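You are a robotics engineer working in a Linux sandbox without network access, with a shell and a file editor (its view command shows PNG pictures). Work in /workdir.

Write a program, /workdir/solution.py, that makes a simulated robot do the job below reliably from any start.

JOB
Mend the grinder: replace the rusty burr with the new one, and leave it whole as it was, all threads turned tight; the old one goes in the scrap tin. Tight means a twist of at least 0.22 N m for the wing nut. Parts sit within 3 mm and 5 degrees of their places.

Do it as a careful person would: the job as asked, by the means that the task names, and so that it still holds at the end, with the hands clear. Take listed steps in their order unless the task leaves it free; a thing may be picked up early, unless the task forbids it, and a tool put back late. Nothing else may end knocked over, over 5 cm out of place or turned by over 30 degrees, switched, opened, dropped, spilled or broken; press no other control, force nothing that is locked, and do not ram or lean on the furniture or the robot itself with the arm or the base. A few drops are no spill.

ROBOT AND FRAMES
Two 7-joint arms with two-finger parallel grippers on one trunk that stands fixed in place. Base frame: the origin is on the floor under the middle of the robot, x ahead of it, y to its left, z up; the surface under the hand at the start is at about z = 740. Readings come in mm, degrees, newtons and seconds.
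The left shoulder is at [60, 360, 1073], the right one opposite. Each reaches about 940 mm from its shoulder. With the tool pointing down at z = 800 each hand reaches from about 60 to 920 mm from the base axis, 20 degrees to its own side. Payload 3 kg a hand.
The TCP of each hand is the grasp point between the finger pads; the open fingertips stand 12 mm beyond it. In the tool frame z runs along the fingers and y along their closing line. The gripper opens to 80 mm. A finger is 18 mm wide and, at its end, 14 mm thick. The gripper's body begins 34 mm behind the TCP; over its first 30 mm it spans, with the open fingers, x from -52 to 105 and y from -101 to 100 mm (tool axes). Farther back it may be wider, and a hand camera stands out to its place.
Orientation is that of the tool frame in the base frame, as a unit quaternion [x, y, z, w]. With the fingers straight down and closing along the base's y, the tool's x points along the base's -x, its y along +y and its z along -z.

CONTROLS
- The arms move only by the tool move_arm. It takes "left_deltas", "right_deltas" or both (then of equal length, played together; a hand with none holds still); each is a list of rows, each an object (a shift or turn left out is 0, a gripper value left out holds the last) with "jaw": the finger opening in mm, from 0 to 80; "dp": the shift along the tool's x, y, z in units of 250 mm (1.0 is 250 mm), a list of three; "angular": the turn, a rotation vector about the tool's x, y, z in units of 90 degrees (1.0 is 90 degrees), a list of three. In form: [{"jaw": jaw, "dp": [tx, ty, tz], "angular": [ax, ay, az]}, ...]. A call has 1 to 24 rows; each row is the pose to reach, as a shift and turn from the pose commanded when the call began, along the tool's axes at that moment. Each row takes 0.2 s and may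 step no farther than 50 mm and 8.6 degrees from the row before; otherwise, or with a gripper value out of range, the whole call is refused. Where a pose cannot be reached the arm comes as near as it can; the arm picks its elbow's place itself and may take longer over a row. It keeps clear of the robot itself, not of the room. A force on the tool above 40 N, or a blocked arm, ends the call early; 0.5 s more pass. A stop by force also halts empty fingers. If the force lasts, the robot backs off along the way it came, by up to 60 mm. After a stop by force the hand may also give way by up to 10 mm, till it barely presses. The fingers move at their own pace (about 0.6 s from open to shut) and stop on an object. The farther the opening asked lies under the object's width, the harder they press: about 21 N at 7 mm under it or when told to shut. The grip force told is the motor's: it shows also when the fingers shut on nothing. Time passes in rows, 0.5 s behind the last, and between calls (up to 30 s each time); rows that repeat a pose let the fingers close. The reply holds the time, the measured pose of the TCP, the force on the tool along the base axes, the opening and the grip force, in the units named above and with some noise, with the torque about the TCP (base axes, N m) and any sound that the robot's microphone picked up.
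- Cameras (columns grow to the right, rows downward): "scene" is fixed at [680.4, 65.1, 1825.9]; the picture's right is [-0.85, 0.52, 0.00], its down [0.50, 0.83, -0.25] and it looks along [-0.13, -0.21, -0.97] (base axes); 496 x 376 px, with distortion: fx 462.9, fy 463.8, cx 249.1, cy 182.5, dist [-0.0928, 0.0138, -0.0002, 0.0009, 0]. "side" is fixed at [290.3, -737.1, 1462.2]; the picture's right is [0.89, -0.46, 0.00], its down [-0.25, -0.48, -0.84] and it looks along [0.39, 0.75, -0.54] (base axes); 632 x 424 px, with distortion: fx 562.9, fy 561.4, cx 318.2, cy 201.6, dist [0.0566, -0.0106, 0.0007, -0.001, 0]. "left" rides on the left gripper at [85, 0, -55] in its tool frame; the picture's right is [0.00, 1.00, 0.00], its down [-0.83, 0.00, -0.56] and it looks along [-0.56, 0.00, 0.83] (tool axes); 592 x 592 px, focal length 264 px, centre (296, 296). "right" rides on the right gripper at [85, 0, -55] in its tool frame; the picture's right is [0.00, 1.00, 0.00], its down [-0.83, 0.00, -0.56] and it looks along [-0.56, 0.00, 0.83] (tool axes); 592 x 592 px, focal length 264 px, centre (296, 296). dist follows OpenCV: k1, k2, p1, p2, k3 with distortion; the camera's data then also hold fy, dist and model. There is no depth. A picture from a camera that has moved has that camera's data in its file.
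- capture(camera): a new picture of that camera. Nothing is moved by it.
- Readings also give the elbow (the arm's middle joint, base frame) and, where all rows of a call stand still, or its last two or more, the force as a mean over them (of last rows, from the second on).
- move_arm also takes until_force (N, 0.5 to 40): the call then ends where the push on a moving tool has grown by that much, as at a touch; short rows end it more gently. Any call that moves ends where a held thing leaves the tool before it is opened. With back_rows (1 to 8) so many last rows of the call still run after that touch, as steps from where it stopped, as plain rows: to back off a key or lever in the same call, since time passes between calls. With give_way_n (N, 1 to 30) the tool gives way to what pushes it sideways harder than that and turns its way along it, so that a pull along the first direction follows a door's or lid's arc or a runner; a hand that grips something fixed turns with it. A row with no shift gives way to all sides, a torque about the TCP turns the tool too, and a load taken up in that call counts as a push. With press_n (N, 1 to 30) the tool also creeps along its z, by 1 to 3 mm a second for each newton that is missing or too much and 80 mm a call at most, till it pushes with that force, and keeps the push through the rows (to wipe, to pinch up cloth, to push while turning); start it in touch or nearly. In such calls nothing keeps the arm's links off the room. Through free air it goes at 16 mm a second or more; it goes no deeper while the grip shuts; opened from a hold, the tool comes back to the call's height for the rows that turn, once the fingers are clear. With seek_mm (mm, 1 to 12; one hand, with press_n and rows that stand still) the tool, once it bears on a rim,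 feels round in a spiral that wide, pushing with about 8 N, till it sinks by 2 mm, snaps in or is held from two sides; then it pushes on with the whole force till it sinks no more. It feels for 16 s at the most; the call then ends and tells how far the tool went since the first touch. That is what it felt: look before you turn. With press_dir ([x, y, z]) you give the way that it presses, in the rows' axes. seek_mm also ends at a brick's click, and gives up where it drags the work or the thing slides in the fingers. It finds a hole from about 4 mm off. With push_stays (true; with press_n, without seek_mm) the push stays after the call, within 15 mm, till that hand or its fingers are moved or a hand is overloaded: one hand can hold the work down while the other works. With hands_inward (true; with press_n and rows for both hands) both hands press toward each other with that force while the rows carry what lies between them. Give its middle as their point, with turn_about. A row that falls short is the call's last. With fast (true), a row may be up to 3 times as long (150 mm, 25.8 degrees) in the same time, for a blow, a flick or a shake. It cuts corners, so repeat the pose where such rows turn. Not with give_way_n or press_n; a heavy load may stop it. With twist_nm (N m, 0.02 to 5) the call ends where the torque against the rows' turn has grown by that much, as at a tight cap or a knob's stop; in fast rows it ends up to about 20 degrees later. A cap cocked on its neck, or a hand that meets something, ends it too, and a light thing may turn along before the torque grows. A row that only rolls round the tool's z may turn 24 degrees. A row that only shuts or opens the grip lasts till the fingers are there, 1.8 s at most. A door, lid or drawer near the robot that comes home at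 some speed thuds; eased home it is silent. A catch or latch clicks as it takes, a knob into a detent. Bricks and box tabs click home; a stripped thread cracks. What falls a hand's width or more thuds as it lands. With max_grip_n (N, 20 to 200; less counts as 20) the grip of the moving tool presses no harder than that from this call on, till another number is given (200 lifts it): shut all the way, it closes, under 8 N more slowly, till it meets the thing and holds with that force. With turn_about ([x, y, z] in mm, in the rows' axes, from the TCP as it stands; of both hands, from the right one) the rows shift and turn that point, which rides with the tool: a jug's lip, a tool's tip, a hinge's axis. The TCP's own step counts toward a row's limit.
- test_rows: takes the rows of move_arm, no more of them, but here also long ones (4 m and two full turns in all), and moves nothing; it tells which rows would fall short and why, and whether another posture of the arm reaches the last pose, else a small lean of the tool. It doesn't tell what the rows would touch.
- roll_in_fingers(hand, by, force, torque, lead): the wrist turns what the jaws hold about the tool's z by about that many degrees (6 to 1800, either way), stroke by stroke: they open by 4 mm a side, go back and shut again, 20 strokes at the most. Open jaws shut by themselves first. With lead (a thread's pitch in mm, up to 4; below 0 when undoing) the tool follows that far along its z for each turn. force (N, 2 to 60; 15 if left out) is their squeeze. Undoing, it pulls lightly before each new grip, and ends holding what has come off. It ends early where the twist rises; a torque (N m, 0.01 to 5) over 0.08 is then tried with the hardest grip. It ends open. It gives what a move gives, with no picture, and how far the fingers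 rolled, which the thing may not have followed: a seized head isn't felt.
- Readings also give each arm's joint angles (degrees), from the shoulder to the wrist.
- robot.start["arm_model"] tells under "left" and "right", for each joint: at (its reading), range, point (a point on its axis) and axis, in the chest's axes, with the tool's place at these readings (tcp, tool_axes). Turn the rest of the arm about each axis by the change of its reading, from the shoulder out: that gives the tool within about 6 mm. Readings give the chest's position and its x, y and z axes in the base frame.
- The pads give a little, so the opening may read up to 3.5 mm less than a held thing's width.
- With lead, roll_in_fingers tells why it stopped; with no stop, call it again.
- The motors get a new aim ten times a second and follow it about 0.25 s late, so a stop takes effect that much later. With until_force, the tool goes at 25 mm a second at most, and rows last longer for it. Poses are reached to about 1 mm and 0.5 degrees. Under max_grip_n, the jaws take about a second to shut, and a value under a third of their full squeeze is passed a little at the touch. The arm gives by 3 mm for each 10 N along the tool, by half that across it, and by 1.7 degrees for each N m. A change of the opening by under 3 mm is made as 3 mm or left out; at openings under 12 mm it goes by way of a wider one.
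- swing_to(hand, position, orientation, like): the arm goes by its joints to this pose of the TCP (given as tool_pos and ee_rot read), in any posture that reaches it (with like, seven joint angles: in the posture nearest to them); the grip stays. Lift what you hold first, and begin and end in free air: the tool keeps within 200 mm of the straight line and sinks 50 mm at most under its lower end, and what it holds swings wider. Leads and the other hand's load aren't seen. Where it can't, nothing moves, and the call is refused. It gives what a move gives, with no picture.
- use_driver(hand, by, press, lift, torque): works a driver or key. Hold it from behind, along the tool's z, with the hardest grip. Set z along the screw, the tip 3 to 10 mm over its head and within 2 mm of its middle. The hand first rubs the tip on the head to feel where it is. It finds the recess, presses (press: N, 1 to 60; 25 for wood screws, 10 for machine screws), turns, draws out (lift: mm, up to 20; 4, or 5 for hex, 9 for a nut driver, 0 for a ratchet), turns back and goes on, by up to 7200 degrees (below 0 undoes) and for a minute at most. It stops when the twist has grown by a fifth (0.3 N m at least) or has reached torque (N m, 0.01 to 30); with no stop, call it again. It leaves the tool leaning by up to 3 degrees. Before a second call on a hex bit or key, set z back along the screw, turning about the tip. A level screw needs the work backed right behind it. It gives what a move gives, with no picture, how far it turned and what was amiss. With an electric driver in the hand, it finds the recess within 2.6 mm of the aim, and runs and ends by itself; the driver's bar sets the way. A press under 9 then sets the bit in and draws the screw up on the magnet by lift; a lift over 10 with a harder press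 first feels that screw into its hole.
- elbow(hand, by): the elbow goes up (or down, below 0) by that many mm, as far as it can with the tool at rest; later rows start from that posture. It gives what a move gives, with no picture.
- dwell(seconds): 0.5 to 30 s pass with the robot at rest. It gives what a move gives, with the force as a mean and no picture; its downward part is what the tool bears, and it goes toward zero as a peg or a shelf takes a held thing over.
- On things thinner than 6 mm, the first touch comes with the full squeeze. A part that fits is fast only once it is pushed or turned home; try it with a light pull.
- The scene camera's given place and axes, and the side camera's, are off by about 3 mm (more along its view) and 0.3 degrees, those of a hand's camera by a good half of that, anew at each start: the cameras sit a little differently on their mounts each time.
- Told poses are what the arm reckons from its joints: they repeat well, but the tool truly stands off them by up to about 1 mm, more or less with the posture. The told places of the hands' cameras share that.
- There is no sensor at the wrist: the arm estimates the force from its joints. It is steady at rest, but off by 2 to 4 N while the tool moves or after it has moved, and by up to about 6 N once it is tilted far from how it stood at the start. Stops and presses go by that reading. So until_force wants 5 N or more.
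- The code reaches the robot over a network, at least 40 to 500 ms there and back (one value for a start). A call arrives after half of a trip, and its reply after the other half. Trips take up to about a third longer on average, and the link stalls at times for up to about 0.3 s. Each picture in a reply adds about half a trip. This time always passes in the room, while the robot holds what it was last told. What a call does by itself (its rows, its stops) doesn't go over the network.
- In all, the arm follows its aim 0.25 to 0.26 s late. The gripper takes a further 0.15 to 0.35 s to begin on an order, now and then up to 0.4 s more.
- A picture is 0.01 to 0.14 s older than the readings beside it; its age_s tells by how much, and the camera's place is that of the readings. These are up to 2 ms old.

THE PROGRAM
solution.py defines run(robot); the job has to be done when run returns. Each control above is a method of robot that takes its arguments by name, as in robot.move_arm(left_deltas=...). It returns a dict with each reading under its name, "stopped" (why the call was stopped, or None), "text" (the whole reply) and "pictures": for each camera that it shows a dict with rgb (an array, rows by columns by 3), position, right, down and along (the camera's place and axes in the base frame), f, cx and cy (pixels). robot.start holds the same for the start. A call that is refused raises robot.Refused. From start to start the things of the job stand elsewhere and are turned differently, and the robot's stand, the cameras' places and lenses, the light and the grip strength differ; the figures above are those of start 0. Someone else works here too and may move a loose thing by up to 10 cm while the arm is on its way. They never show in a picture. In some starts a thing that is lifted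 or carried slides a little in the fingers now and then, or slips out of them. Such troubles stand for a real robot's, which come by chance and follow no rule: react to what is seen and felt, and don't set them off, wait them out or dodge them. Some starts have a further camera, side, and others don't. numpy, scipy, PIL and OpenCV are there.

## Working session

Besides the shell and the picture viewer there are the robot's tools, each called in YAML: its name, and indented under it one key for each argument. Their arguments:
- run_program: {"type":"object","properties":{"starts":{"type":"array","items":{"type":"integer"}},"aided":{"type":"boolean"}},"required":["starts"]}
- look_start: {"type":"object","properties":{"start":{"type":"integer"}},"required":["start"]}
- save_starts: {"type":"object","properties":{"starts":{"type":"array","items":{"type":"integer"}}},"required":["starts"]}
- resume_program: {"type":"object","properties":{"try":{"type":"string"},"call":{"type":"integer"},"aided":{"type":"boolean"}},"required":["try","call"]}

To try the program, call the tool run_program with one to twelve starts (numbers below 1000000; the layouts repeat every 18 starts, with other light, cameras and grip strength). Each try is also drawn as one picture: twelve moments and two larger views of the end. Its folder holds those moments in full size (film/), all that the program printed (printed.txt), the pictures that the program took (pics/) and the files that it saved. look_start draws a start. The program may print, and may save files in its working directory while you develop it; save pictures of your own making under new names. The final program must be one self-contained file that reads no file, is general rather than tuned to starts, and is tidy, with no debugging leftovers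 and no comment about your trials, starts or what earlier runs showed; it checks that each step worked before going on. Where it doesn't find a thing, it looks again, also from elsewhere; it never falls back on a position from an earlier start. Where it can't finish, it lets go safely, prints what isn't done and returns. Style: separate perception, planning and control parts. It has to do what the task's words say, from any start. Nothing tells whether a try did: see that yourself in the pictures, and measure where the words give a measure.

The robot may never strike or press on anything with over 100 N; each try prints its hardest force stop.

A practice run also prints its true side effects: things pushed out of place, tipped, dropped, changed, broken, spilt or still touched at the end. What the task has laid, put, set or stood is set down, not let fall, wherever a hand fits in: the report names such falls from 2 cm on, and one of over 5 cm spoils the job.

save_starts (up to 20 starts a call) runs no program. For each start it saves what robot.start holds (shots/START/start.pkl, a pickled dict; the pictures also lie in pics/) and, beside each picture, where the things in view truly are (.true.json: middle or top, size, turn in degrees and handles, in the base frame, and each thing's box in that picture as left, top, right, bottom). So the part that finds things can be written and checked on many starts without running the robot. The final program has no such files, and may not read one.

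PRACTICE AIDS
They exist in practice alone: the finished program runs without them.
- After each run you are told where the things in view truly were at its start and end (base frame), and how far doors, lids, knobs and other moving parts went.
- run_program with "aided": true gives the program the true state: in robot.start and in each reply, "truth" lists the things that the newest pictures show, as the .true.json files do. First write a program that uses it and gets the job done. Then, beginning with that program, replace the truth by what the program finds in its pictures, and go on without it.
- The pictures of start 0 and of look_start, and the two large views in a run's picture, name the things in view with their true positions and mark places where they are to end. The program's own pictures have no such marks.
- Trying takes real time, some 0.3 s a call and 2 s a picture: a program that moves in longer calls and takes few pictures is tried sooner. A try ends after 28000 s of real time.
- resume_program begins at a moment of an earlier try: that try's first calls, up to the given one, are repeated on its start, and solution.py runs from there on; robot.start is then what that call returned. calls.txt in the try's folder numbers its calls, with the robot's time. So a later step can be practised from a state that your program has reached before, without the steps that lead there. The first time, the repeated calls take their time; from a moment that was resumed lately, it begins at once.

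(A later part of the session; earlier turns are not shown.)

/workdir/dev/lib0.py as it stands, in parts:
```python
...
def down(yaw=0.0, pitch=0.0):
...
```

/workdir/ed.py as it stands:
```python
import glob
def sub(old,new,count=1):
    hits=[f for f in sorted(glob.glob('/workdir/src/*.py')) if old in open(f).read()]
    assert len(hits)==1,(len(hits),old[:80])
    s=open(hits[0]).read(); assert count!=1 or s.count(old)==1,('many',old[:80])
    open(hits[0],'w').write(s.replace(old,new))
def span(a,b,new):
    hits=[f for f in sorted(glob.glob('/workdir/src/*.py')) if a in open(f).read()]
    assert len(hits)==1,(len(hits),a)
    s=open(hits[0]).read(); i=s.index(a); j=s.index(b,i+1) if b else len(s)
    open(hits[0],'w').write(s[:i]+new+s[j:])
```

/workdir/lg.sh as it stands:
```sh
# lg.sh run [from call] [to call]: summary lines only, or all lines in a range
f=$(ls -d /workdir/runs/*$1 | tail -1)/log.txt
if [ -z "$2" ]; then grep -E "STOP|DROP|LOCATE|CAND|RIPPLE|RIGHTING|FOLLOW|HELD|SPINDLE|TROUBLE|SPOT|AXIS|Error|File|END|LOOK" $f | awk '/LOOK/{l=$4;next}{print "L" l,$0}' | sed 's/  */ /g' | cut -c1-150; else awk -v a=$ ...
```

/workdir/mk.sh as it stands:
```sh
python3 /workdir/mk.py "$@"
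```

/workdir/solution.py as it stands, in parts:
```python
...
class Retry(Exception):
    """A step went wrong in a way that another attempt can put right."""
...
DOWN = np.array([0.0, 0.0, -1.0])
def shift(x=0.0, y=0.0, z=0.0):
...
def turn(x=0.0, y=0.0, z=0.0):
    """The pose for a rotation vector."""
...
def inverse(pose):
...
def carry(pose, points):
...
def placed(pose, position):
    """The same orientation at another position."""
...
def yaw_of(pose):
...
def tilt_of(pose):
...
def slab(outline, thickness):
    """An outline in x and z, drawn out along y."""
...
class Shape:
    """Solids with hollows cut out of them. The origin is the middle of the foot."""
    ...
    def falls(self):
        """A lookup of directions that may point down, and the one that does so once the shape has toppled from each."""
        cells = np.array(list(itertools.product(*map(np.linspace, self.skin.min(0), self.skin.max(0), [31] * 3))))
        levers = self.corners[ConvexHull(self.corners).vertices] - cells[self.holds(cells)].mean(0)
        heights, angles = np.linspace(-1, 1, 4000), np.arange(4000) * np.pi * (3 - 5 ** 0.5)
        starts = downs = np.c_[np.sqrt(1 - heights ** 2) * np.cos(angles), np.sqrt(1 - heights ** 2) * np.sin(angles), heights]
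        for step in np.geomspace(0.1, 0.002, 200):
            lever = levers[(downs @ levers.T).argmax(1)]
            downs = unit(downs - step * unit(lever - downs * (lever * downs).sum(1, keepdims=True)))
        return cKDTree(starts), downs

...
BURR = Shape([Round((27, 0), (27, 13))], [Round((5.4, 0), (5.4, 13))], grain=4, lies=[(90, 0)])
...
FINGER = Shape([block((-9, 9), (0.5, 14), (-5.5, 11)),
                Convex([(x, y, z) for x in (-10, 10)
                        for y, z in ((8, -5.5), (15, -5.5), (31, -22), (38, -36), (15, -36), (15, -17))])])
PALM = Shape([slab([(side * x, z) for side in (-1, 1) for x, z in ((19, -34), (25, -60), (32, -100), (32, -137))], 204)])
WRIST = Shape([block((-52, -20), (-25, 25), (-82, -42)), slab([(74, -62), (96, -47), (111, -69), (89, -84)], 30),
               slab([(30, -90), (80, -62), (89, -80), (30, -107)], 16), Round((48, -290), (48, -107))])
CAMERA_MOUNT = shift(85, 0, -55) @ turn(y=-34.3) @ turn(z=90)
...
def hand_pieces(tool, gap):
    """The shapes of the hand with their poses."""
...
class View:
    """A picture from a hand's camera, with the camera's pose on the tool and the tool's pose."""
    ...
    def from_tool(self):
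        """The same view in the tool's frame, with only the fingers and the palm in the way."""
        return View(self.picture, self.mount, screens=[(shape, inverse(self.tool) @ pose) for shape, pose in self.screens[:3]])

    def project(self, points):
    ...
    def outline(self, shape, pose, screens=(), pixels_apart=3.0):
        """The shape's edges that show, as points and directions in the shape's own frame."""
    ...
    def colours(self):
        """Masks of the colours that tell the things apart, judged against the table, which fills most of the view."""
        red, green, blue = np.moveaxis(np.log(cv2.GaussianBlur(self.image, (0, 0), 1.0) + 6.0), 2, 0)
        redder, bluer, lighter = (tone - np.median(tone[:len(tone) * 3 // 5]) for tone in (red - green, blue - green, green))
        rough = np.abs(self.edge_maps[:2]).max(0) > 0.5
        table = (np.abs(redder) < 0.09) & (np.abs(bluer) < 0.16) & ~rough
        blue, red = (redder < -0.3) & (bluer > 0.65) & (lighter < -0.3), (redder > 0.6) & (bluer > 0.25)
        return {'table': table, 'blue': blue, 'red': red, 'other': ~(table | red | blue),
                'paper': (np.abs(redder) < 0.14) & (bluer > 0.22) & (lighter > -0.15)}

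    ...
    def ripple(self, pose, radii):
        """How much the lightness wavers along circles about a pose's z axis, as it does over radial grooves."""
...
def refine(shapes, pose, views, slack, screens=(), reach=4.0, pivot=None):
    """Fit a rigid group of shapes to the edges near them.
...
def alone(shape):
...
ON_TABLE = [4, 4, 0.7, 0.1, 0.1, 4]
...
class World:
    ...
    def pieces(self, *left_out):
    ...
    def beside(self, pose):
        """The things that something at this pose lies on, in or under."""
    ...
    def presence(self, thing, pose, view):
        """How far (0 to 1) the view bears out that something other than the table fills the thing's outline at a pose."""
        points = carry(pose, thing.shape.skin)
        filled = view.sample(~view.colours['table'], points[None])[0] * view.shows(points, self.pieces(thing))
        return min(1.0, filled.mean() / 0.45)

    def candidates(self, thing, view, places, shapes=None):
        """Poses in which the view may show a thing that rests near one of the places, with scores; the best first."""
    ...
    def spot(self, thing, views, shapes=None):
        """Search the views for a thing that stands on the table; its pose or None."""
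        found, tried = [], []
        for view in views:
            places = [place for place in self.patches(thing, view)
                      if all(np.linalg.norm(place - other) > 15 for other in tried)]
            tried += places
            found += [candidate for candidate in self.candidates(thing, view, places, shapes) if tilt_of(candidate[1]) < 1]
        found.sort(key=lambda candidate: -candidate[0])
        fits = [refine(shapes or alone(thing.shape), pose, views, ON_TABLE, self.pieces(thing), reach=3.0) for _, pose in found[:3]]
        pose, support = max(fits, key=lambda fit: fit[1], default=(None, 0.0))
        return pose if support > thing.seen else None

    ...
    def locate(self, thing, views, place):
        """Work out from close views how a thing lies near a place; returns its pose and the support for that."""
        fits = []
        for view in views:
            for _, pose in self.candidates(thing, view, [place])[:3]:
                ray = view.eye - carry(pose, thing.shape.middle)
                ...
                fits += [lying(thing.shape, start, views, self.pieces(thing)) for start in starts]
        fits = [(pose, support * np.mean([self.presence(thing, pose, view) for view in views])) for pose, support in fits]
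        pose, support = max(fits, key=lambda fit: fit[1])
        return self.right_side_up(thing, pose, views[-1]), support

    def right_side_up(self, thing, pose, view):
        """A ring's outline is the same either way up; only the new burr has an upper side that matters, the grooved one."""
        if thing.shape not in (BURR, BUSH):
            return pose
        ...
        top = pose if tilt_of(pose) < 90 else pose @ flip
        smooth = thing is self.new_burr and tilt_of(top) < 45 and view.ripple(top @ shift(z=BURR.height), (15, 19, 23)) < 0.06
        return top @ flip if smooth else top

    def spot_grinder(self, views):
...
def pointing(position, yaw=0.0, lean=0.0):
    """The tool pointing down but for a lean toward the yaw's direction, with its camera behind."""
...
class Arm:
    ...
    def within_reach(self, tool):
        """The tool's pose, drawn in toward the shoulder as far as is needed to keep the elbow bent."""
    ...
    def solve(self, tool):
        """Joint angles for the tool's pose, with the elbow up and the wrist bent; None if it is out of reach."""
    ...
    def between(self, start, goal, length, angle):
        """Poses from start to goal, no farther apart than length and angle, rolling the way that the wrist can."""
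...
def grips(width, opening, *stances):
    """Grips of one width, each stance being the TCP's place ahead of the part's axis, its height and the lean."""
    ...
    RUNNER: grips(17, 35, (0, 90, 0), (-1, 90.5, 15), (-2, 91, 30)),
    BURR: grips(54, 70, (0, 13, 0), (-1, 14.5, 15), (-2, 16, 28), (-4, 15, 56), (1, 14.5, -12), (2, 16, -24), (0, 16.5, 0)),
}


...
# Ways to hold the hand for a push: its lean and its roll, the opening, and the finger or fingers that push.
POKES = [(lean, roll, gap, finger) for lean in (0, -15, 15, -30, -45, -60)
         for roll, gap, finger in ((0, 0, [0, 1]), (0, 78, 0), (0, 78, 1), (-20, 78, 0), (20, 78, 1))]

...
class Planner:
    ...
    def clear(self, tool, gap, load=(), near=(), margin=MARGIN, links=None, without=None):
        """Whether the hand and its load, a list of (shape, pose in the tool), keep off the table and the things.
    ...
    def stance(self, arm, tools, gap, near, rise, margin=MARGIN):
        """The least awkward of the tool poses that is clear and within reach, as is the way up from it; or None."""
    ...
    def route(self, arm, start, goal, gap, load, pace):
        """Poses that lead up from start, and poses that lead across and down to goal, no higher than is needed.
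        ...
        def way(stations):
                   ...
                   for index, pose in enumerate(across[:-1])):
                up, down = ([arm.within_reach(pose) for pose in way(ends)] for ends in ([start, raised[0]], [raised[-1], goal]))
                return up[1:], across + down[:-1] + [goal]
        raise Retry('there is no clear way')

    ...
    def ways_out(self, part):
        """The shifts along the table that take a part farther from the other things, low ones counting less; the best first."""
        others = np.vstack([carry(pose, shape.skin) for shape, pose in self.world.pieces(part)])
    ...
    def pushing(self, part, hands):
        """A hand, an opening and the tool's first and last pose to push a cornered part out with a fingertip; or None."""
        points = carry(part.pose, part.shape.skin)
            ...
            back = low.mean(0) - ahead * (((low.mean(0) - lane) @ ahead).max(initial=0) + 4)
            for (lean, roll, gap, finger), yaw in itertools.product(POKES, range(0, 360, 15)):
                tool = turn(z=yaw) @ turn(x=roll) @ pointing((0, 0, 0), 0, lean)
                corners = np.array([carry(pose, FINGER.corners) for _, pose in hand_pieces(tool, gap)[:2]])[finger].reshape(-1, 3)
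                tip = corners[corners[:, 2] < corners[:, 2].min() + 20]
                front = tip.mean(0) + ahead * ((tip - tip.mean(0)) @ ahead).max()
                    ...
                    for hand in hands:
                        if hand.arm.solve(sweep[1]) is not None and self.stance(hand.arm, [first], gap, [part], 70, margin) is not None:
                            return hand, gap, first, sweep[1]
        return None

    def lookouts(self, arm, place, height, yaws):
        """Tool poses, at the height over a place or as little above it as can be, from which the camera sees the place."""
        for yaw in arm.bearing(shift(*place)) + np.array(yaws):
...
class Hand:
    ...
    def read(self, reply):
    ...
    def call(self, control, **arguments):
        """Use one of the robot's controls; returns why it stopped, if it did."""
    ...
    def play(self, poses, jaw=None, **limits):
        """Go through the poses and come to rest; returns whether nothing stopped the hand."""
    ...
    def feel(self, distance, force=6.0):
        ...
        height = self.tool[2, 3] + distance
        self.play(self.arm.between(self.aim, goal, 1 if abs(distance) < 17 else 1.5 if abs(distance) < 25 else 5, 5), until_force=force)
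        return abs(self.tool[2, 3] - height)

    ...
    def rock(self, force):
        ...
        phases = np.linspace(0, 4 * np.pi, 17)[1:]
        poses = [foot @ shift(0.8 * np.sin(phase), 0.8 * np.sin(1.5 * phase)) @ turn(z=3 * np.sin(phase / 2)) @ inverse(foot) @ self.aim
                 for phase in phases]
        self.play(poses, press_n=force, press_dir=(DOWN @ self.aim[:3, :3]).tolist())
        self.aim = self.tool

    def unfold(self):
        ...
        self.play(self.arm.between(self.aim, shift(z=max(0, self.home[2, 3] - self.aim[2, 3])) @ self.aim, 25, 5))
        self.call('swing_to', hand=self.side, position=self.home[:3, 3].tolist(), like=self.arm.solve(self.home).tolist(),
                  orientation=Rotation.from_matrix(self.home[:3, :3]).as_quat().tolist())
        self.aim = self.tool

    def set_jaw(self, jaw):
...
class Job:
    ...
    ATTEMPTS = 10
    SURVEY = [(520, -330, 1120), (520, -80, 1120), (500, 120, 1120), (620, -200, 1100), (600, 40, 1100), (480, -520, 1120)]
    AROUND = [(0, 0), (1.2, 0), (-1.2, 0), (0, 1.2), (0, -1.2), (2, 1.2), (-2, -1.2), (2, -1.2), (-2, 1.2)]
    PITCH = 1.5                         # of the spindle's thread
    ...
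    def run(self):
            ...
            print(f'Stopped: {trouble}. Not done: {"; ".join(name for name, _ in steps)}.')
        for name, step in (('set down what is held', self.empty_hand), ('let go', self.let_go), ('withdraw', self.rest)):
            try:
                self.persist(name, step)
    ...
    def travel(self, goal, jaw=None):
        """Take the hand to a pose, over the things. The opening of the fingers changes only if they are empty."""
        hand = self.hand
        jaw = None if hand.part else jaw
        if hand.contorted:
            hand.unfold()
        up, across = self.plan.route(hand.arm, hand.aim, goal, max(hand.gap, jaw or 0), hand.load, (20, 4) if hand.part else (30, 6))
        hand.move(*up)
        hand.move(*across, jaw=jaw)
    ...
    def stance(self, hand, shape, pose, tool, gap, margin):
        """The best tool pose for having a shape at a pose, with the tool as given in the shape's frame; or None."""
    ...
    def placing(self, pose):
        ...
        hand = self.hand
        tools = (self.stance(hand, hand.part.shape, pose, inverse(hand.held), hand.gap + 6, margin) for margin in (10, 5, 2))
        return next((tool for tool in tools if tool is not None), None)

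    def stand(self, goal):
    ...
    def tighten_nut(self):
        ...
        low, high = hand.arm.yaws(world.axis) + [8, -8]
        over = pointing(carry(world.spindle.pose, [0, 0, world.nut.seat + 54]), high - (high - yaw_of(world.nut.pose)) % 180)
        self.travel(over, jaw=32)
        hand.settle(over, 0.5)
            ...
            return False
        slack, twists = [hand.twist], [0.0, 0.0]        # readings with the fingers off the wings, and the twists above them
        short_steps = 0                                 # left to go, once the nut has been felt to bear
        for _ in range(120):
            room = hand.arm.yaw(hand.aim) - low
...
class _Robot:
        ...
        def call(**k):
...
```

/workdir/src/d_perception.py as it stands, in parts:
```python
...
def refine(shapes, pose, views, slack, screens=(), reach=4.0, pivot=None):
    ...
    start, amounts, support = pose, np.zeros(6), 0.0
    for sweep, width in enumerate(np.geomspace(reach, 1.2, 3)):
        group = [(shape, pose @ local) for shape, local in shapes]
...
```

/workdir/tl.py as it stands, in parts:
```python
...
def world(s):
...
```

```bash
cd /workdir && cp -r src /workdir/src_bak1 && cat > e1.py <<'EOF'
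from ed import *
sub("""        heights, angles = np.linspace(-1, 1, 4000), np.arange(4000) * np.pi * (3 - 5 ** 0.5)
        starts = downs = np.c_[np.sqrt(1 - heights ** 2) * np.cos(angles), np.sqrt(1 - heights ** 2) * np.sin(angles), heights]
""","""        heights, angles = np.linspace(-1, 1, 4000), np.arange(4000) * np.pi * (3 - 5 ** 0.5)
        radii = np.sqrt(1 - heights ** 2)
        starts = downs = np.c_[radii * np.cos(angles), radii * np.sin(angles), heights]
""")
sub("""PALM = Shape([slab([(side * x, z) for side in (-1, 1) for x, z in ((19, -34), (25, -60), (32, -100), (32, -137))], 204)])
""","""PALM = Shape([slab([(side * x, z) for side in (-1, 1)
                    for x, z in ((19, -34), (25, -60), (32, -100), (32, -137))], 204)])
""")
sub("""        return View(self.picture, self.mount, screens=[(shape, inverse(self.tool) @ pose) for shape, pose in self.screens[:3]])
""","""        hand = [(shape, inverse(self.tool) @ pose) for shape, pose in self.screens[:3]]
        return View(self.picture, self.mount, screens=hand)
""")
sub("""        redder, bluer, lighter = (tone - np.median(tone[:len(tone) * 3 // 5]) for tone in (red - green, blue - green, green))
""","""        redder, bluer, lighter = (tone - np.median(tone[:len(tone) * 3 // 5])
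                                  for tone in (red - green, blue - green, green))
""")
sub('''"""How far (0 to 1) the view bears out that something other than the table fills the thing's outline at a pose."""''',
    '''"""How far (0 to 1) the view bears out that something other than the table fills the thing's outline."""''')
sub("""            found += [candidate for candidate in self.candidates(thing, view, places, shapes) if tilt_of(candidate[1]) < 1]
        found.sort(key=lambda candidate: -candidate[0])
        fits = [refine(shapes or alone(thing.shape), pose, views, ON_TABLE, self.pieces(thing), reach=3.0) for _, pose in found[:3]]
""","""            found += self.candidates(thing, view, places, shapes)
        standing = [pose for _, pose in sorted(found, key=lambda candidate: -candidate[0]) if tilt_of(pose) < 1]
        fits = [refine(shapes or alone(thing.shape), pose, views, ON_TABLE, self.pieces(thing), reach=3.0)
                for pose in standing[:3]]
""")
sub("""        fits = [(pose, support * np.mean([self.presence(thing, pose, view) for view in views])) for pose, support in fits]
""","""        fits = [(pose, support * np.mean([self.presence(thing, pose, view) for view in views]))
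                for pose, support in fits]
""")
sub('''"""A ring's outline is the same either way up; only the new burr has an upper side that matters, the grooved one."""''',
    '''"""A ring's outline is the same either way up; the new burr's upper side is told by its grooves."""''')
sub("""        smooth = thing is self.new_burr and tilt_of(top) < 45 and view.ripple(top @ shift(z=BURR.height), (15, 19, 23)) < 0.06
        return top @ flip if smooth else top
""","""        if thing is not self.new_burr or tilt_of(top) > 45:
            return top
        return top if view.ripple(top @ shift(z=BURR.height), (15, 19, 23)) > 0.06 else top @ flip
""")
sub("""    BURR: grips(54, 70, (0, 13, 0), (-1, 14.5, 15), (-2, 16, 28), (-4, 15, 56), (1, 14.5, -12), (2, 16, -24), (0, 16.5, 0)),
""","""    BURR: grips(54, 70, (0, 13, 0), (-1, 14.5, 15), (-2, 16, 28), (-4, 15, 56), (1, 14.5, -12), (2, 16, -24),
                (0, 16.5, 0)),
""")
sub("""                up, down = ([arm.within_reach(pose) for pose in way(ends)] for ends in ([start, raised[0]], [raised[-1], goal]))
                return up[1:], across + down[:-1] + [goal]
""","""                up, down = (list(map(arm.within_reach, way(ends))) for ends in ([start, raised[0]], [raised[-1], goal]))
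                return up[1:], across + down[:-1] + [goal]
""")
sub('''"""The shifts along the table that take a part farther from the other things, low ones counting less; the best first."""''',
    '''"""The shifts that take a part farther from the other things, above all the tall ones; the best first."""''')
sub('''"""A hand, an opening and the tool's first and last pose to push a cornered part out with a fingertip; or None."""''',
    '''"""A hand, an opening and the tool's first and last pose to push a cornered part out; or None."""''')
sub("""                corners = np.array([carry(pose, FINGER.corners) for _, pose in hand_pieces(tool, gap)[:2]])[finger].reshape(-1, 3)
""","""                corners = np.vstack([carry(hand_pieces(tool, gap)[finger][1], FINGER.corners) for finger in fingers])
""")
sub("for (lean, roll, gap, finger), yaw in","for (lean, roll, gap, fingers), yaw in")
sub("""POKES = [(lean, roll, gap, finger) for lean in (0, -15, 15, -30, -45, -60)
         for roll, gap, finger in ((0, 0, [0, 1]), (0, 78, 0), (0, 78, 1), (-20, 78, 0), (20, 78, 1))]""",
"""POKES = [(lean, roll, gap, fingers) for lean in (0, -15, 15, -30, -45, -60)
         for roll, gap, fingers in ((0, 0, [0, 1]), (0, 78, [0]), (0, 78, [1]), (-20, 78, [0]), (20, 78, [1]))]""")
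sub("""                        if hand.arm.solve(sweep[1]) is not None and self.stance(hand.arm, [first], gap, [part], 70, margin) is not None:
                            return hand, gap, first, sweep[1]
""","""                        reaches = hand.arm.solve(sweep[1]) is not None
                        if reaches and self.stance(hand.arm, [first], gap, [part], 70, margin) is not None:
                            return hand, gap, first, sweep[1]
""")
sub('''"""Tool poses, at the height over a place or as little above it as can be, from which the camera sees the place."""''',
    '''"""Tool poses from which the camera sees a place, at the height or as little above it as can be."""''')
sub("""        self.play(self.arm.between(self.aim, goal, 1 if abs(distance) < 17 else 1.5 if abs(distance) < 25 else 5, 5), until_force=force)
""","""        step = 1 if abs(distance) < 17 else 1.5 if abs(distance) < 25 else 5
        if not self.play(self.arm.between(self.aim, goal, step, 5), until_force=force):
            self.aim = placed(goal, [*goal[:2, 3], self.tool[2, 3]])
""")
sub("""        poses = [foot @ shift(0.8 * np.sin(phase), 0.8 * np.sin(1.5 * phase)) @ turn(z=3 * np.sin(phase / 2)) @ inverse(foot) @ self.aim
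                 for phase in phases]
        self.play(poses, press_n=force, press_dir=(DOWN @ self.aim[:3, :3]).tolist())
""","""        sways = [shift(0.8 * np.sin(phase), 0.8 * np.sin(1.5 * phase)) @ turn(z=3 * np.sin(phase / 2))
                 for phase in phases]
        poses = [foot @ sway @ inverse(foot) @ self.aim for sway in sways]
        self.play(poses, press_n=force, press_dir=(DOWN @ self.aim[:3, :3]).tolist())
""")
sub("""        self.call('swing_to', hand=self.side, position=self.home[:3, 3].tolist(), like=self.arm.solve(self.home).tolist(),
                  orientation=Rotation.from_matrix(self.home[:3, :3]).as_quat().tolist())
""","""        self.call('swing_to', hand=self.side, position=self.home[:3, 3].tolist(),
                  orientation=Rotation.from_matrix(self.home[:3, :3]).as_quat().tolist(),
                  like=self.arm.solve(self.home).tolist())
""")
sub("""    SURVEY = [(520, -330, 1120), (520, -80, 1120), (500, 120, 1120), (620, -200, 1100), (600, 40, 1100), (480, -520, 1120)]
""","""    SURVEY = [(520, -330, 1120), (520, -80, 1120), (500, 120, 1120),    # places of the hand for looking over the table
              (620, -200, 1100), (600, 40, 1100), (480, -520, 1120)]
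""")
sub("""        for name, step in (('set down what is held', self.empty_hand), ('let go', self.let_go), ('withdraw', self.rest)):
""","""        ending = [('set down what is held', self.empty_hand), ('let go', self.let_go), ('withdraw', self.rest)]
        for name, step in ending:
""")
sub("""        up, across = self.plan.route(hand.arm, hand.aim, goal, max(hand.gap, jaw or 0), hand.load, (20, 4) if hand.part else (30, 6))
""","""        pace = (20, 4) if hand.part else (30, 6)
        up, across = self.plan.route(hand.arm, hand.aim, goal, max(hand.gap, jaw or 0), hand.load, pace)
""")
sub("""        tools = (self.stance(hand, hand.part.shape, pose, inverse(hand.held), hand.gap + 6, margin) for margin in (10, 5, 2))
""","""        tools = (self.stance(hand, hand.part.shape, pose, inverse(hand.held), hand.gap + 6, margin)
                 for margin in (10, 5, 2))
""")
sub("""        hand = self.hand
        for height in (0, 15, 30):
            if not self.plan.clear(shift(z=height) @ pose @ inverse(hand.held), hand.gap + 6, near=self.world.beside(pose), margin=0):
                raise Retry(f'the {hand.part.name} has shifted in the fingers')
""","""        hand, near = self.hand, self.world.beside(pose)
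        for height in (0, 15, 30):
            if not self.plan.clear(shift(z=height) @ pose @ inverse(hand.held), hand.gap + 6, near=near, margin=0):
                raise Retry(f'there is no room for the hand with the {hand.part.name} as it is held')
""")
sub("""        over = pointing(carry(world.spindle.pose, [0, 0, world.nut.seat + 54]), high - (high - yaw_of(world.nut.pose)) % 180)
""","""        yaw = high - (high - yaw_of(world.nut.pose)) % 180
        over = pointing(carry(world.spindle.pose, [0, 0, world.nut.seat + 54]), yaw)
""")
sub("""        slack, twists = [hand.twist], [0.0, 0.0]        # readings with the fingers off the wings, and the twists above them
        short_steps = 0                                 # left to go, once the nut has been felt to bear
""","""        slack = [hand.twist]            # the readings with the fingers off the wings
        twists = [0.0, 0.0]             # how far the readings while turning are above those
        short_steps = 0                 # how many are left to go, once the nut has been felt to bear
""")
EOF
python3 e1.py && grep -n '.\{121,\}' src/*.py | cut -c1-190; sh mk.sh final && python3 - <<'EOF'
import ast,re
s=open('/workdir/solution.py').read(); t=ast.parse(s)
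names=set()
for n in ast.walk(t):
    if isinstance(n,(ast.FunctionDef,ast.ClassDef)): names.add(n.name)
    if isinstance(n,ast.Name) and isinstance(n.ctx,ast.Store): names.add(n.id)
    if isinstance(n,ast.Attribute) and isinstance(n.ctx,ast.Store): names.add(n.attr)
    if isinstance(n,ast.alias): names.add(n.asname or n.name)
print([n for n in names if len(re.findall(r'\b'+re.escape(n)+r'\b',s))<2])
for f in ast.walk(t):
    if isinstance(f,ast.FunctionDef):
        used={n.id for n in ast.walk(f) if isinstance(n,ast.Name) and isinstance(n.ctx,ast.Load)}
        st={n.id for n in ast.walk(f) if isinstance(n,ast.Name) and isinstance(n.ctx,ast.Store)}|{a.arg for a in f.args.args}
        u=st-used-{'_','self'}
        if u: print(f.name,u)
EOF
```

```text
[]
refine {'sweep'}
edges {'eye'}
```

```bash
cd /workdir && python3 - <<'EOF'
from ed import *
sub("for sweep, width in enumerate(np.geomspace(reach, 1.2, 3)):","for width in np.geomspace(reach, 1.2, 3):")
EOF
sh mk.sh && du -sh runs && df -h /workdir | tail -1 && nproc
```

```text
1.1G	runs
/dev/vda        252G  2.7G   79G   4% /
2
```

run_program:
  starts: [36,37,38,39,40,41,42,43,44]
  aided: true

```text
start 36: the program ran to its end; ended at 1280 s after 501 calls; force stops 0; side effects: none; picture: runs/023_start36/film.png
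truly, at the start (base frame, mm): burr middle [617.0, -82.0, 746.0], turned 121.0 degrees; grinder runner middle [670.0, -190.0, 861.0], turned -90.0 degrees; grinder bell middle [670.0, -190.0, 841.0], turned -90.0 degrees; grinder crank middle [670.0, -223.0, 916.0], turned -90.0 degrees; brass bush middle [670.0, -190.0, 909.0], turned -90.0 degrees; wing nut middle [670.0, -190.0, 924.0], turned -90.0 degrees; scrap tin top [597.0, 129.0, 744.0], turned -57.0 degrees; scrap tin middle [597.0, 129.0, 752.0], turned -57.0 degrees
truly, at the end (base frame, mm): burr middle [670.0, -189.0, 811.0], turned 61.0 degrees; grinder runner middle [669.0, -189.0, 861.0], turned -90.0 degrees; grinder bell middle [671.0, -190.0, 841.0], turned -94.0 degrees; grinder crank middle [669.0, -222.0, 916.0], turned -91.0 degrees; brass bush middle [671.0, -190.0, 909.0], turned -92.0 degrees; wing nut middle [670.0, -190.0, 924.0], turned 19.0 degrees; rusty burr middle [610.0, 127.0, 750.0], turned -27.0 degrees; scrap tin top [600.0, 129.0, 744.0], turned -57.0 degrees; folded teal t-shirt middle [522.0, 705.0, 771.0], turned -89.0 degrees; folded teal t-shirt middle [525.0, 709.0, 750.0], turned -91.0 degrees
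Done: the new burr is fitted, the nut is tight and the rusty burr is in the tin.

start 37: the program ran to its end; ended at 1197 s after 502 calls; force stops 0; side effects: none; picture: runs/023_start37/film.png
truly, at the start (base frame, mm): burr middle [673.0, -58.0, 746.0], turned -116.0 degrees; grinder runner middle [720.0, -190.0, 861.0], turned -90.0 degrees; grinder bell middle [720.0, -190.0, 841.0], turned -90.0 degrees; grinder crank middle [720.0, -223.0, 916.0], turned -90.0 degrees; brass bush middle [720.0, -190.0, 909.0], turned -90.0 degrees; wing nut middle [720.0, -190.0, 924.0], turned -90.0 degrees; scrap tin top [660.0, 108.0, 744.0], turned -93.0 degrees
truly, at the end (base frame, mm): burr middle [719.0, -190.0, 811.0], turned -166.0 degrees; grinder runner middle [720.0, -189.0, 861.0], turned -91.0 degrees; grinder bell middle [720.0, -189.0, 841.0], turned -95.0 degrees; grinder crank middle [720.0, -222.0, 916.0], turned -91.0 degrees; brass bush middle [721.0, -190.0, 909.0], turned -90.0 degrees; wing nut middle [720.0, -190.0, 924.0], turned 12.0 degrees; rusty burr middle [660.0, 110.0, 750.0], turned -63.0 degrees; scrap tin top [660.0, 108.0, 744.0], turned -93.0 degrees; folded teal t-shirt middle [572.0, 705.0, 771.0], turned -89.0 degrees; folded teal t-shirt middle [575.0, 709.0, 750.0], turned -91.0 degrees
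Done: the new burr is fitted, the nut is tight and the rusty burr is in the tin.

start 38: the program ran to its end; ended at 1158 s after 514 calls; force stops 0; side effects: none; picture: runs/023_start38/film.png
truly, at the start (base frame, mm): burr middle [587.0, -51.0, 746.0], turned 151.0 degrees; grinder runner middle [670.0, -140.0, 861.0], turned -90.0 degrees; grinder bell middle [670.0, -140.0, 841.0], turned -90.0 degrees; grinder crank middle [670.0, -173.0, 916.0], turned -90.0 degrees; brass bush middle [670.0, -140.0, 909.0], turned -90.0 degrees; wing nut middle [670.0, -140.0, 924.0], turned -90.0 degrees; scrap tin top [721.0, 159.0, 744.0], turned -110.0 degrees; scrap tin middle [721.0, 159.0, 752.0], turned -110.0 degrees
truly, at the end (base frame, mm): burr middle [670.0, -140.0, 811.0], turned 92.0 degrees; grinder runner middle [670.0, -140.0, 861.0], turned -90.0 degrees; grinder bell middle [671.0, -141.0, 841.0], turned -93.0 degrees; grinder crank middle [670.0, -173.0, 916.0], turned -91.0 degrees; brass bush middle [671.0, -139.0, 909.0], turned -92.0 degrees; wing nut middle [670.0, -140.0, 924.0], turned 15.0 degrees; rusty burr middle [722.0, 160.0, 750.0], turned -5.0 degrees; scrap tin top [721.0, 159.0, 744.0], turned -110.0 degrees; folded teal t-shirt middle [522.0, 755.0, 771.0], turned -89.0 degrees; folded teal t-shirt middle [525.0, 760.0, 750.0], turned -91.0 degrees
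Done: the new burr is fitted, the nut is tight and the rusty burr is in the tin.

start 39: the program ran to its end; ended at 1136 s after 476 calls; force stops 0; side effects: none; picture: runs/023_start39/film.png
truly, at the start (base frame, mm): burr middle [660.0, -1.0, 746.0], turned 137.0 degrees; grinder runner middle [670.0, -140.0, 861.0], turned -90.0 degrees; grinder bell middle [670.0, -140.0, 841.0], turned -90.0 degrees; grinder crank middle [670.0, -173.0, 916.0], turned -90.0 degrees; brass bush middle [670.0, -140.0, 909.0], turned -90.0 degrees; wing nut middle [670.0, -140.0, 924.0], turned -90.0 degrees; scrap tin top [669.0, 149.0, 744.0], turned -56.0 degrees
truly, at the end (base frame, mm): burr middle [670.0, -140.0, 811.0], turned 136.0 degrees; grinder runner middle [671.0, -139.0, 861.0], turned -90.0 degrees; grinder bell middle [670.0, -140.0, 841.0], turned -88.0 degrees; grinder crank middle [670.0, -172.0, 916.0], turned -91.0 degrees; brass bush middle [671.0, -139.0, 909.0], turned -92.0 degrees; wing nut middle [670.0, -140.0, 924.0], turned 19.0 degrees; rusty burr middle [670.0, 148.0, 750.0], turned -56.0 degrees; scrap tin top [670.0, 149.0, 744.0], turned -56.0 degrees; folded teal t-shirt middle [522.0, 755.0, 771.0], turned -89.0 degrees; folded teal t-shirt middle [525.0, 760.0, 750.0], turned -91.0 degrees
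Done: the new burr is fitted, the nut is tight and the rusty burr is in the tin.

start 40: the program ran to its end; ended at 1247 s after 477 calls; force stops 0; side effects: none; picture: runs/023_start40/film.png
truly, at the start (base frame, mm): burr middle [696.0, -278.0, 746.0], turned 20.0 degrees; grinder runner middle [720.0, -90.0, 861.0], turned -90.0 degrees; grinder bell middle [720.0, -90.0, 841.0], turned -90.0 degrees; grinder crank middle [720.0, -123.0, 916.0], turned -90.0 degrees; brass bush middle [720.0, -90.0, 909.0], turned -90.0 degrees; wing nut middle [720.0, -90.0, 924.0], turned -90.0 degrees; scrap tin top [600.0, 115.0, 744.0], turned 24.0 degrees; scrap tin middle [600.0, 115.0, 752.0], turned 24.0 degrees
truly, at the end (base frame, mm): burr middle [720.0, -89.0, 811.0], turned 5.0 degrees; grinder runner middle [719.0, -90.0, 861.0], turned -90.0 degrees; grinder bell middle [720.0, -90.0, 841.0], turned -104.0 degrees; grinder crank middle [719.0, -123.0, 916.0], turned -91.0 degrees; brass bush middle [721.0, -89.0, 909.0], turned -91.0 degrees; wing nut middle [720.0, -90.0, 924.0], turned 25.0 degrees; rusty burr middle [599.0, 118.0, 750.0], turned -37.0 degrees; scrap tin top [600.0, 115.0, 744.0], turned 24.0 degrees
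Done: the new burr is fitted, the nut is tight and the rusty burr is in the tin.

start 41: the program ran to its end; ended at 1246 s after 507 calls; force stops 0; side effects: none; picture: runs/023_start41/film.png
truly, at the start (base frame, mm): burr middle [787.0, -151.0, 746.0], turned 124.0 degrees; grinder runner middle [670.0, -140.0, 861.0], turned -90.0 degrees; grinder bell middle [670.0, -140.0, 841.0], turned -90.0 degrees; grinder crank middle [670.0, -173.0, 916.0], turned -90.0 degrees; brass bush middle [670.0, -140.0, 909.0], turned -90.0 degrees; wing nut middle [670.0, -140.0, 924.0], turned -90.0 degrees; scrap tin top [746.0, 172.0, 744.0], turned -128.0 degrees; scrap tin middle [746.0, 172.0, 752.0], turned -128.0 degrees
truly, at the end (base frame, mm): burr middle [670.0, -140.0, 811.0], turned 123.0 degrees; grinder runner middle [670.0, -139.0, 861.0], turned -90.0 degrees; grinder bell middle [670.0, -140.0, 841.0], turned -82.0 degrees; grinder crank middle [671.0, -172.0, 916.0], turned -90.0 degrees; brass bush middle [671.0, -139.0, 909.0], turned -92.0 degrees; wing nut middle [670.0, -140.0, 924.0], turned 25.0 degrees; rusty burr middle [748.0, 171.0, 750.0], turned -23.0 degrees; scrap tin top [746.0, 172.0, 744.0], turned -128.0 degrees
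Done: the new burr is fitted, the nut is tight and the rusty burr is in the tin.

start 42: the program ran to its end; ended at 1461 s after 611 calls; force stops 0; side effects: none; picture: runs/023_start42/film.png
truly, at the start (base frame, mm): burr middle [532.0, -215.0, 746.0], turned 25.0 degrees; grinder runner middle [670.0, -190.0, 861.0], turned -90.0 degrees; grinder bell middle [670.0, -190.0, 841.0], turned -90.0 degrees; grinder crank middle [670.0, -223.0, 916.0], turned -90.0 degrees; brass bush middle [670.0, -190.0, 909.0], turned -90.0 degrees; wing nut middle [670.0, -190.0, 924.0], turned -90.0 degrees; scrap tin top [776.0, 107.0, 744.0], turned -89.0 degrees
truly, at the end (base frame, mm): burr middle [670.0, -189.0, 811.0], turned 57.0 degrees; grinder runner middle [670.0, -190.0, 861.0], turned -91.0 degrees; grinder bell middle [670.0, -189.0, 841.0], turned -92.0 degrees; grinder crank middle [670.0, -223.0, 916.0], turned -91.0 degrees; brass bush middle [671.0, -189.0, 909.0], turned -28.0 degrees; wing nut middle [670.0, -190.0, 924.0], turned -161.0 degrees; rusty burr middle [777.0, 108.0, 750.0], turned -75.0 degrees; scrap tin top [776.0, 107.0, 744.0], turned -89.0 degrees; folded teal t-shirt middle [522.0, 705.0, 771.0], turned -89.0 degrees; folded teal t-shirt middle [525.0, 710.0, 750.0], turned -91.0 degrees
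take off the wing nut: the wing nut slipped out of the fingers
take off the wing nut: the wing nut slipped out of the fingers
fit the runner: the runner slipped out of the fingers
fit the bush: the bush slipped out of the fingers
Done: the new burr is fitted, the nut is tight and the rusty burr is in the tin.

start 43: the program ran to its end; ended at 1212 s after 489 calls; force stops 0; side effects: none; picture: runs/023_start43/film.png
truly, at the start (base frame, mm): burr middle [567.0, -90.0, 746.0], turned 137.0 degrees; grinder runner middle [720.0, -190.0, 861.0], turned -90.0 degrees; grinder bell middle [720.0, -190.0, 841.0], turned -90.0 degrees; grinder crank middle [720.0, -223.0, 916.0], turned -90.0 degrees; brass bush middle [720.0, -190.0, 909.0], turned -90.0 degrees; wing nut middle [720.0, -190.0, 924.0], turned -90.0 degrees; scrap tin top [677.0, 141.0, 744.0], turned -94.0 degrees; scrap tin middle [677.0, 141.0, 752.0], turned -94.0 degrees
truly, at the end (base frame, mm): burr middle [720.0, -190.0, 811.0], turned -119.0 degrees; grinder runner middle [720.0, -190.0, 861.0], turned -91.0 degrees; grinder bell middle [720.0, -191.0, 841.0], turned -97.0 degrees; grinder crank middle [719.0, -222.0, 916.0], turned -92.0 degrees; brass bush middle [721.0, -190.0, 909.0], turned -91.0 degrees; wing nut middle [720.0, -190.0, 924.0], turned 18.0 degrees; rusty burr middle [678.0, 141.0, 750.0], turned -124.0 degrees; scrap tin top [677.0, 141.0, 744.0], turned -94.0 degrees; folded teal t-shirt middle [572.0, 705.0, 771.0], turned -89.0 degrees; folded teal t-shirt middle [575.0, 709.0, 750.0], turned -91.0 degrees
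Done: the new burr is fitted, the nut is tight and the rusty burr is in the tin.

start 44: the program ran to its end; ended at 1283 s after 518 calls; force stops 0; side effects: none; picture: runs/023_start44/film.png
truly, at the start (base frame, mm): burr middle [626.0, -137.0, 746.0], turned 144.0 degrees; grinder runner middle [720.0, 10.0, 861.0], turned -90.0 degrees; grinder bell middle [720.0, 10.0, 841.0], turned -90.0 degrees; grinder crank middle [720.0, -23.0, 916.0], turned -90.0 degrees; brass bush middle [720.0, 10.0, 909.0], turned -90.0 degrees; wing nut middle [720.0, 10.0, 924.0], turned -90.0 degrees; scrap tin top [661.0, 217.0, 744.0], turned -109.0 degrees
truly, at the end (base frame, mm): burr middle [720.0, 10.0, 811.0], turned 99.0 degrees; grinder runner middle [721.0, 11.0, 861.0], turned -90.0 degrees; grinder bell middle [721.0, 10.0, 841.0], turned -89.0 degrees; grinder crank middle [721.0, -22.0, 916.0], turned -91.0 degrees; brass bush middle [721.0, 11.0, 909.0], turned -91.0 degrees; wing nut middle [720.0, 10.0, 924.0], turned 95.0 degrees; rusty burr middle [662.0, 217.0, 750.0], turned -3.0 degrees; scrap tin top [661.0, 217.0, 744.0], turned -109.0 degrees; folded teal t-shirt middle [572.0, 905.0, 771.0], turned -89.0 degrees
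Done: the new burr is fitted, the nut is tight and the rusty burr is in the tin.
```

```bash
cd /workdir && sh rs.sh 023
```

```text
== 023_start36 578  [ 670.  -190.1  741. ]
112:0.0 91:0.06 7:0.04 -25:0.42 -28:-0.05 -30:0.68 -33:0.8 
== 023_start37 585  [ 719.8 -189.1  740.7]
5:0.02 -25:0.16 -28:0.03 -31:0.02 -34:0.08 -36:0.58 -39:1.18 
== 023_start38 589  [ 669.8 -139.8  741.1]
-21:-0.12 -24:-0.13 -28:0.0 -29:-0.03 -32:0.47 -35:1.02 -37:1.09 
== 023_start39 557  [ 670.6 -140.1  740.9]
11:0.13 -22:0.28 -25:0.14 -28:0.13 -31:0.09 -33:0.7 -36:1.0 
== 023_start40 557  [720.  -89.4 741.1]
13:-0.12 -12:0.08 -15:0.31 -18:0.46 -21:0.51 -24:0.64 -26:0.74 
== 023_start41 586  [ 670.1 -139.7  740.6]
116:-0.1 95:0.08 11:0.02 -19:0.2 -22:0.52 -24:0.62 -27:0.76 
== 023_start42 709  [ 670.2 -189.7  740.4]
c72 192s STOP lay [601.8, -81.8, 987.1] : SLIP; 
c80 212s LOCATE wing nut 0.70 [608. -87.] [608.2 -88.5 740.1] y49.8 t0.0 err [0.2 0.5 0. ] tyaw -130 ttil
c91 241s STOP park.take [608.0, -89.1, 782.2] : SLIP; 
c100 262s LOCATE wing nut 0.68 [605. -92.] [604.7 -92.2 739.7] y50.3 t0.0 err [-0.3 0.8 -0.4] tyaw -130 t
c328 774s STOP line_up.look_from.travel [549.5, -493.0, 1034.7] : SLIP; 
c337 796s LOCATE runner 0.68 [ 542. -513.] [ 541.2 -513.8 739.6] y32.0 t0.0 err [ 0.2 0.2 -0.4] tyaw -150
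c451 1025s STOP fit.fetch.take [588.8, -400.9, 816.8] : SLIP; 
c459 1038s LOCATE bush 0.77 [ 589. -403.] [ 589. -402.9 740.2] y-0.0 t0.0 err [0.1 0.1 0.2] tyaw -117 tti
112:-0.04 91:-0.02 7:0.01 -22:0.19 -26:0.02 -28:0.59 -30:0.75 
== 023_start43 562  [ 719.4 -189.9  740. ]
-70:0.1 110:0.06 89:0.09 5:0.01 -29:0.07 -31:0.63 -34:0.75 
== 023_start44 593  [720.    9.7 740.5]
104:0.09 53:0.17 51:0.5 48:0.29 45:0.56 42:0.64 40:0.79 
```

View /workdir/runs/023_start42/film.png

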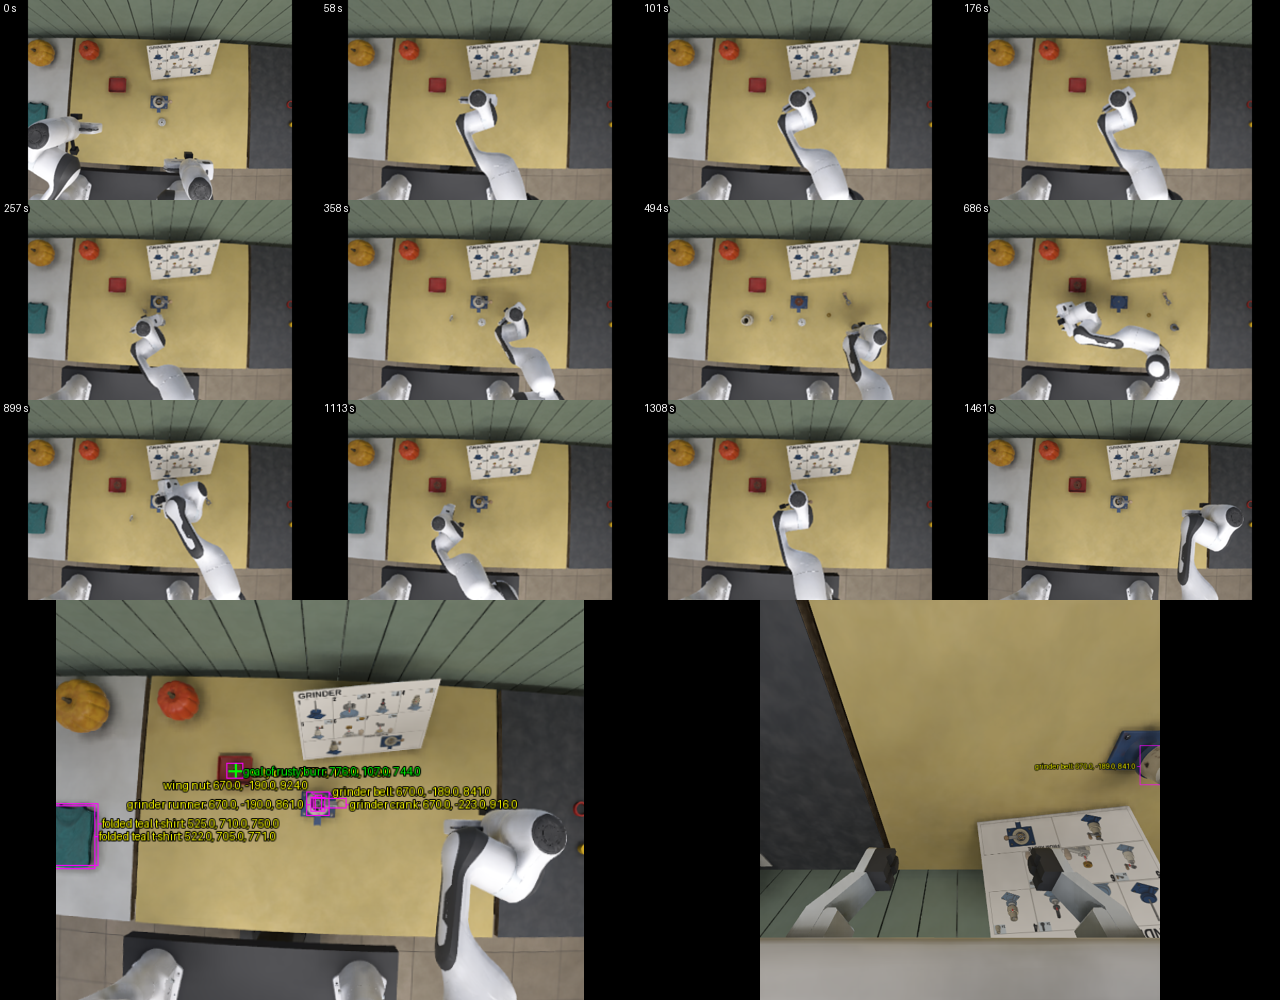

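```bash
cd /workdir && grep -n "tin" runs/023_start36/log.txt | grep -v STEP | cut -c1-160; grep -h "FOLLOW scrap\|SPOT scrap" runs/023_start3[7-9]/log.txt runs/023_start4*/log.txt | cut -c1-120; grep -E "scrap\.lay|lay.release" runs/023_start36/log.txt | grep -B0 -A3 "scrap.lay" | cut -c1-190 | head -12
```

```text
12:c7 14s   SPOT scrap tin [0.54, 0.35, 0.16] None 
16:c9 34s   SPOT scrap tin [0.15, 0.31, 0.18] None 
19:c11 38s   SPOT scrap tin [0.18, 0.32, 0.19] [600.2 110.4 740.2] y35.3 t0.0 
232:c201 524s   FOLLOW scrap tin True 0.19 [608.3 127.1 739.9] y32.7 t0.0 
c7 12s   SPOT scrap tin [0.76, 0.56, 0.36] [662.6 109.2 739.5] y87.0 t0.0 
c204 490s   FOLLOW scrap tin True 0.22 [659.3 111.3 740. ] y86.8 t0.0 
c7 12s   SPOT scrap tin [0.74, 0.53, 0.38] [725.1 160.1 740.7] y68.8 t0.0 
c205 474s   FOLLOW scrap tin True 0.3 [722.  159.5 739.6] y68.8 t0.0 
c7 12s   SPOT scrap tin [0.69, 0.52, 0.33] [673.  147.3 740.2] y123.4 t0.0 
c185 459s   FOLLOW scrap tin True 0.24 [670.3 148.  739. ] y123.9 t0.0 
c7 14s   SPOT scrap tin [0.7, 0.51, 0.38] [603.3 117.  740.5] y23.6 t0.0 
c189 505s   FOLLOW scrap tin True 0.31 [599.4 118.7 739.8] y23.6 t0.0 
c7 13s   SPOT scrap tin [0.53, 0.45, 0.32] [747.2 168.2 740. ] y51.5 t0.0 
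c205 511s   FOLLOW scrap tin True 0.3 [747.4 170.7 739.5] y51.7 t0.0 
c7 13s   SPOT scrap tin [0.75, 0.46, 0.37] [777.  109.7 739.8] y90.8 t0.0 
c250 610s   FOLLOW scrap tin True 0.36 [776.3 107.8 739.1] y90.7 t0.0 
c7 13s   SPOT scrap tin [0.71, 0.59, 0.37] [678.7 140.3 739.9] y85.1 t0.0 
c193 483s   FOLLOW scrap tin True 0.3 [678.  140.7 739.6] y85.9 t0.0 
c7 12s   SPOT scrap tin [0.6, 0.36, 0.37] [665.  216.  738.9] y70.6 t0.0 
c206 510s   FOLLOW scrap tin True 0.42 [662.  216.5 739.3] y71.1 t0.0 
c202 529s   scrap.lay r [608.4 127.4 767.4] y78 l0 e [-0.1 -0.5  0.2] gap 52.0 F [-3.6  2.6 -2. ] Tz 0.1 J-112,-65,143,74,42,55,-56   
c203 531s   scrap.lay r [608.7 127.9 766.9] y78 l0 e [ 0.1 -0.5 -0.1] gap 52.0 F [-1.4  3.9 -3.7] Tz 0.06 J-112,-65,143,74,42,55,-55   
c204 534s   scrap.lay r [608.6 128.2 757.5] y78 l0 e [ 0.  -0.2  6.5] gap 52.0 F [-0.5  1.8 -2.1] Tz -0.02 J-113,-66,143,73,42,54,-55 {'until_force': 6.0} row 13 FORCE; the commanded pose no
c205 536s   scrap.lay.release r [608.6 128.2 757.5] y78 l0 e [ 0.  -0.2  0. ] gap 59.0 F [-0.5  1.  -0.3] Tz -0.03 J-113,-66,143,73,42,54,-55   
c206 539s   scrap.lay.release r [608.8 128.1 792.5] y78 l0 e [ 0.2 -0.3  0. ] gap 59.0 F [-2.2  1.2 -3.1] Tz -0.09 J-111,-63,141,75,42,56,-56 {'until_force': 15}  
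c229 594s   fetch.lay.release r [ 470.2 -181.9  835.1] y60 l0 e [-1.7 -0.8  0.1] gap 70.1 F [-1.6  1.3  1.7] Tz 0.03 J3,12,19,147,-11,22,-28   
c230 597s   fetch.lay.release r [ 470.  -181.2  869.8] y60 l0 e [-1.9 -0.1 -0.2] gap 70.1 F [-1.7  2.  -2. ] Tz 0.0 J2,6,21,148,-5,27,-33 {'until_force': 15}  
```

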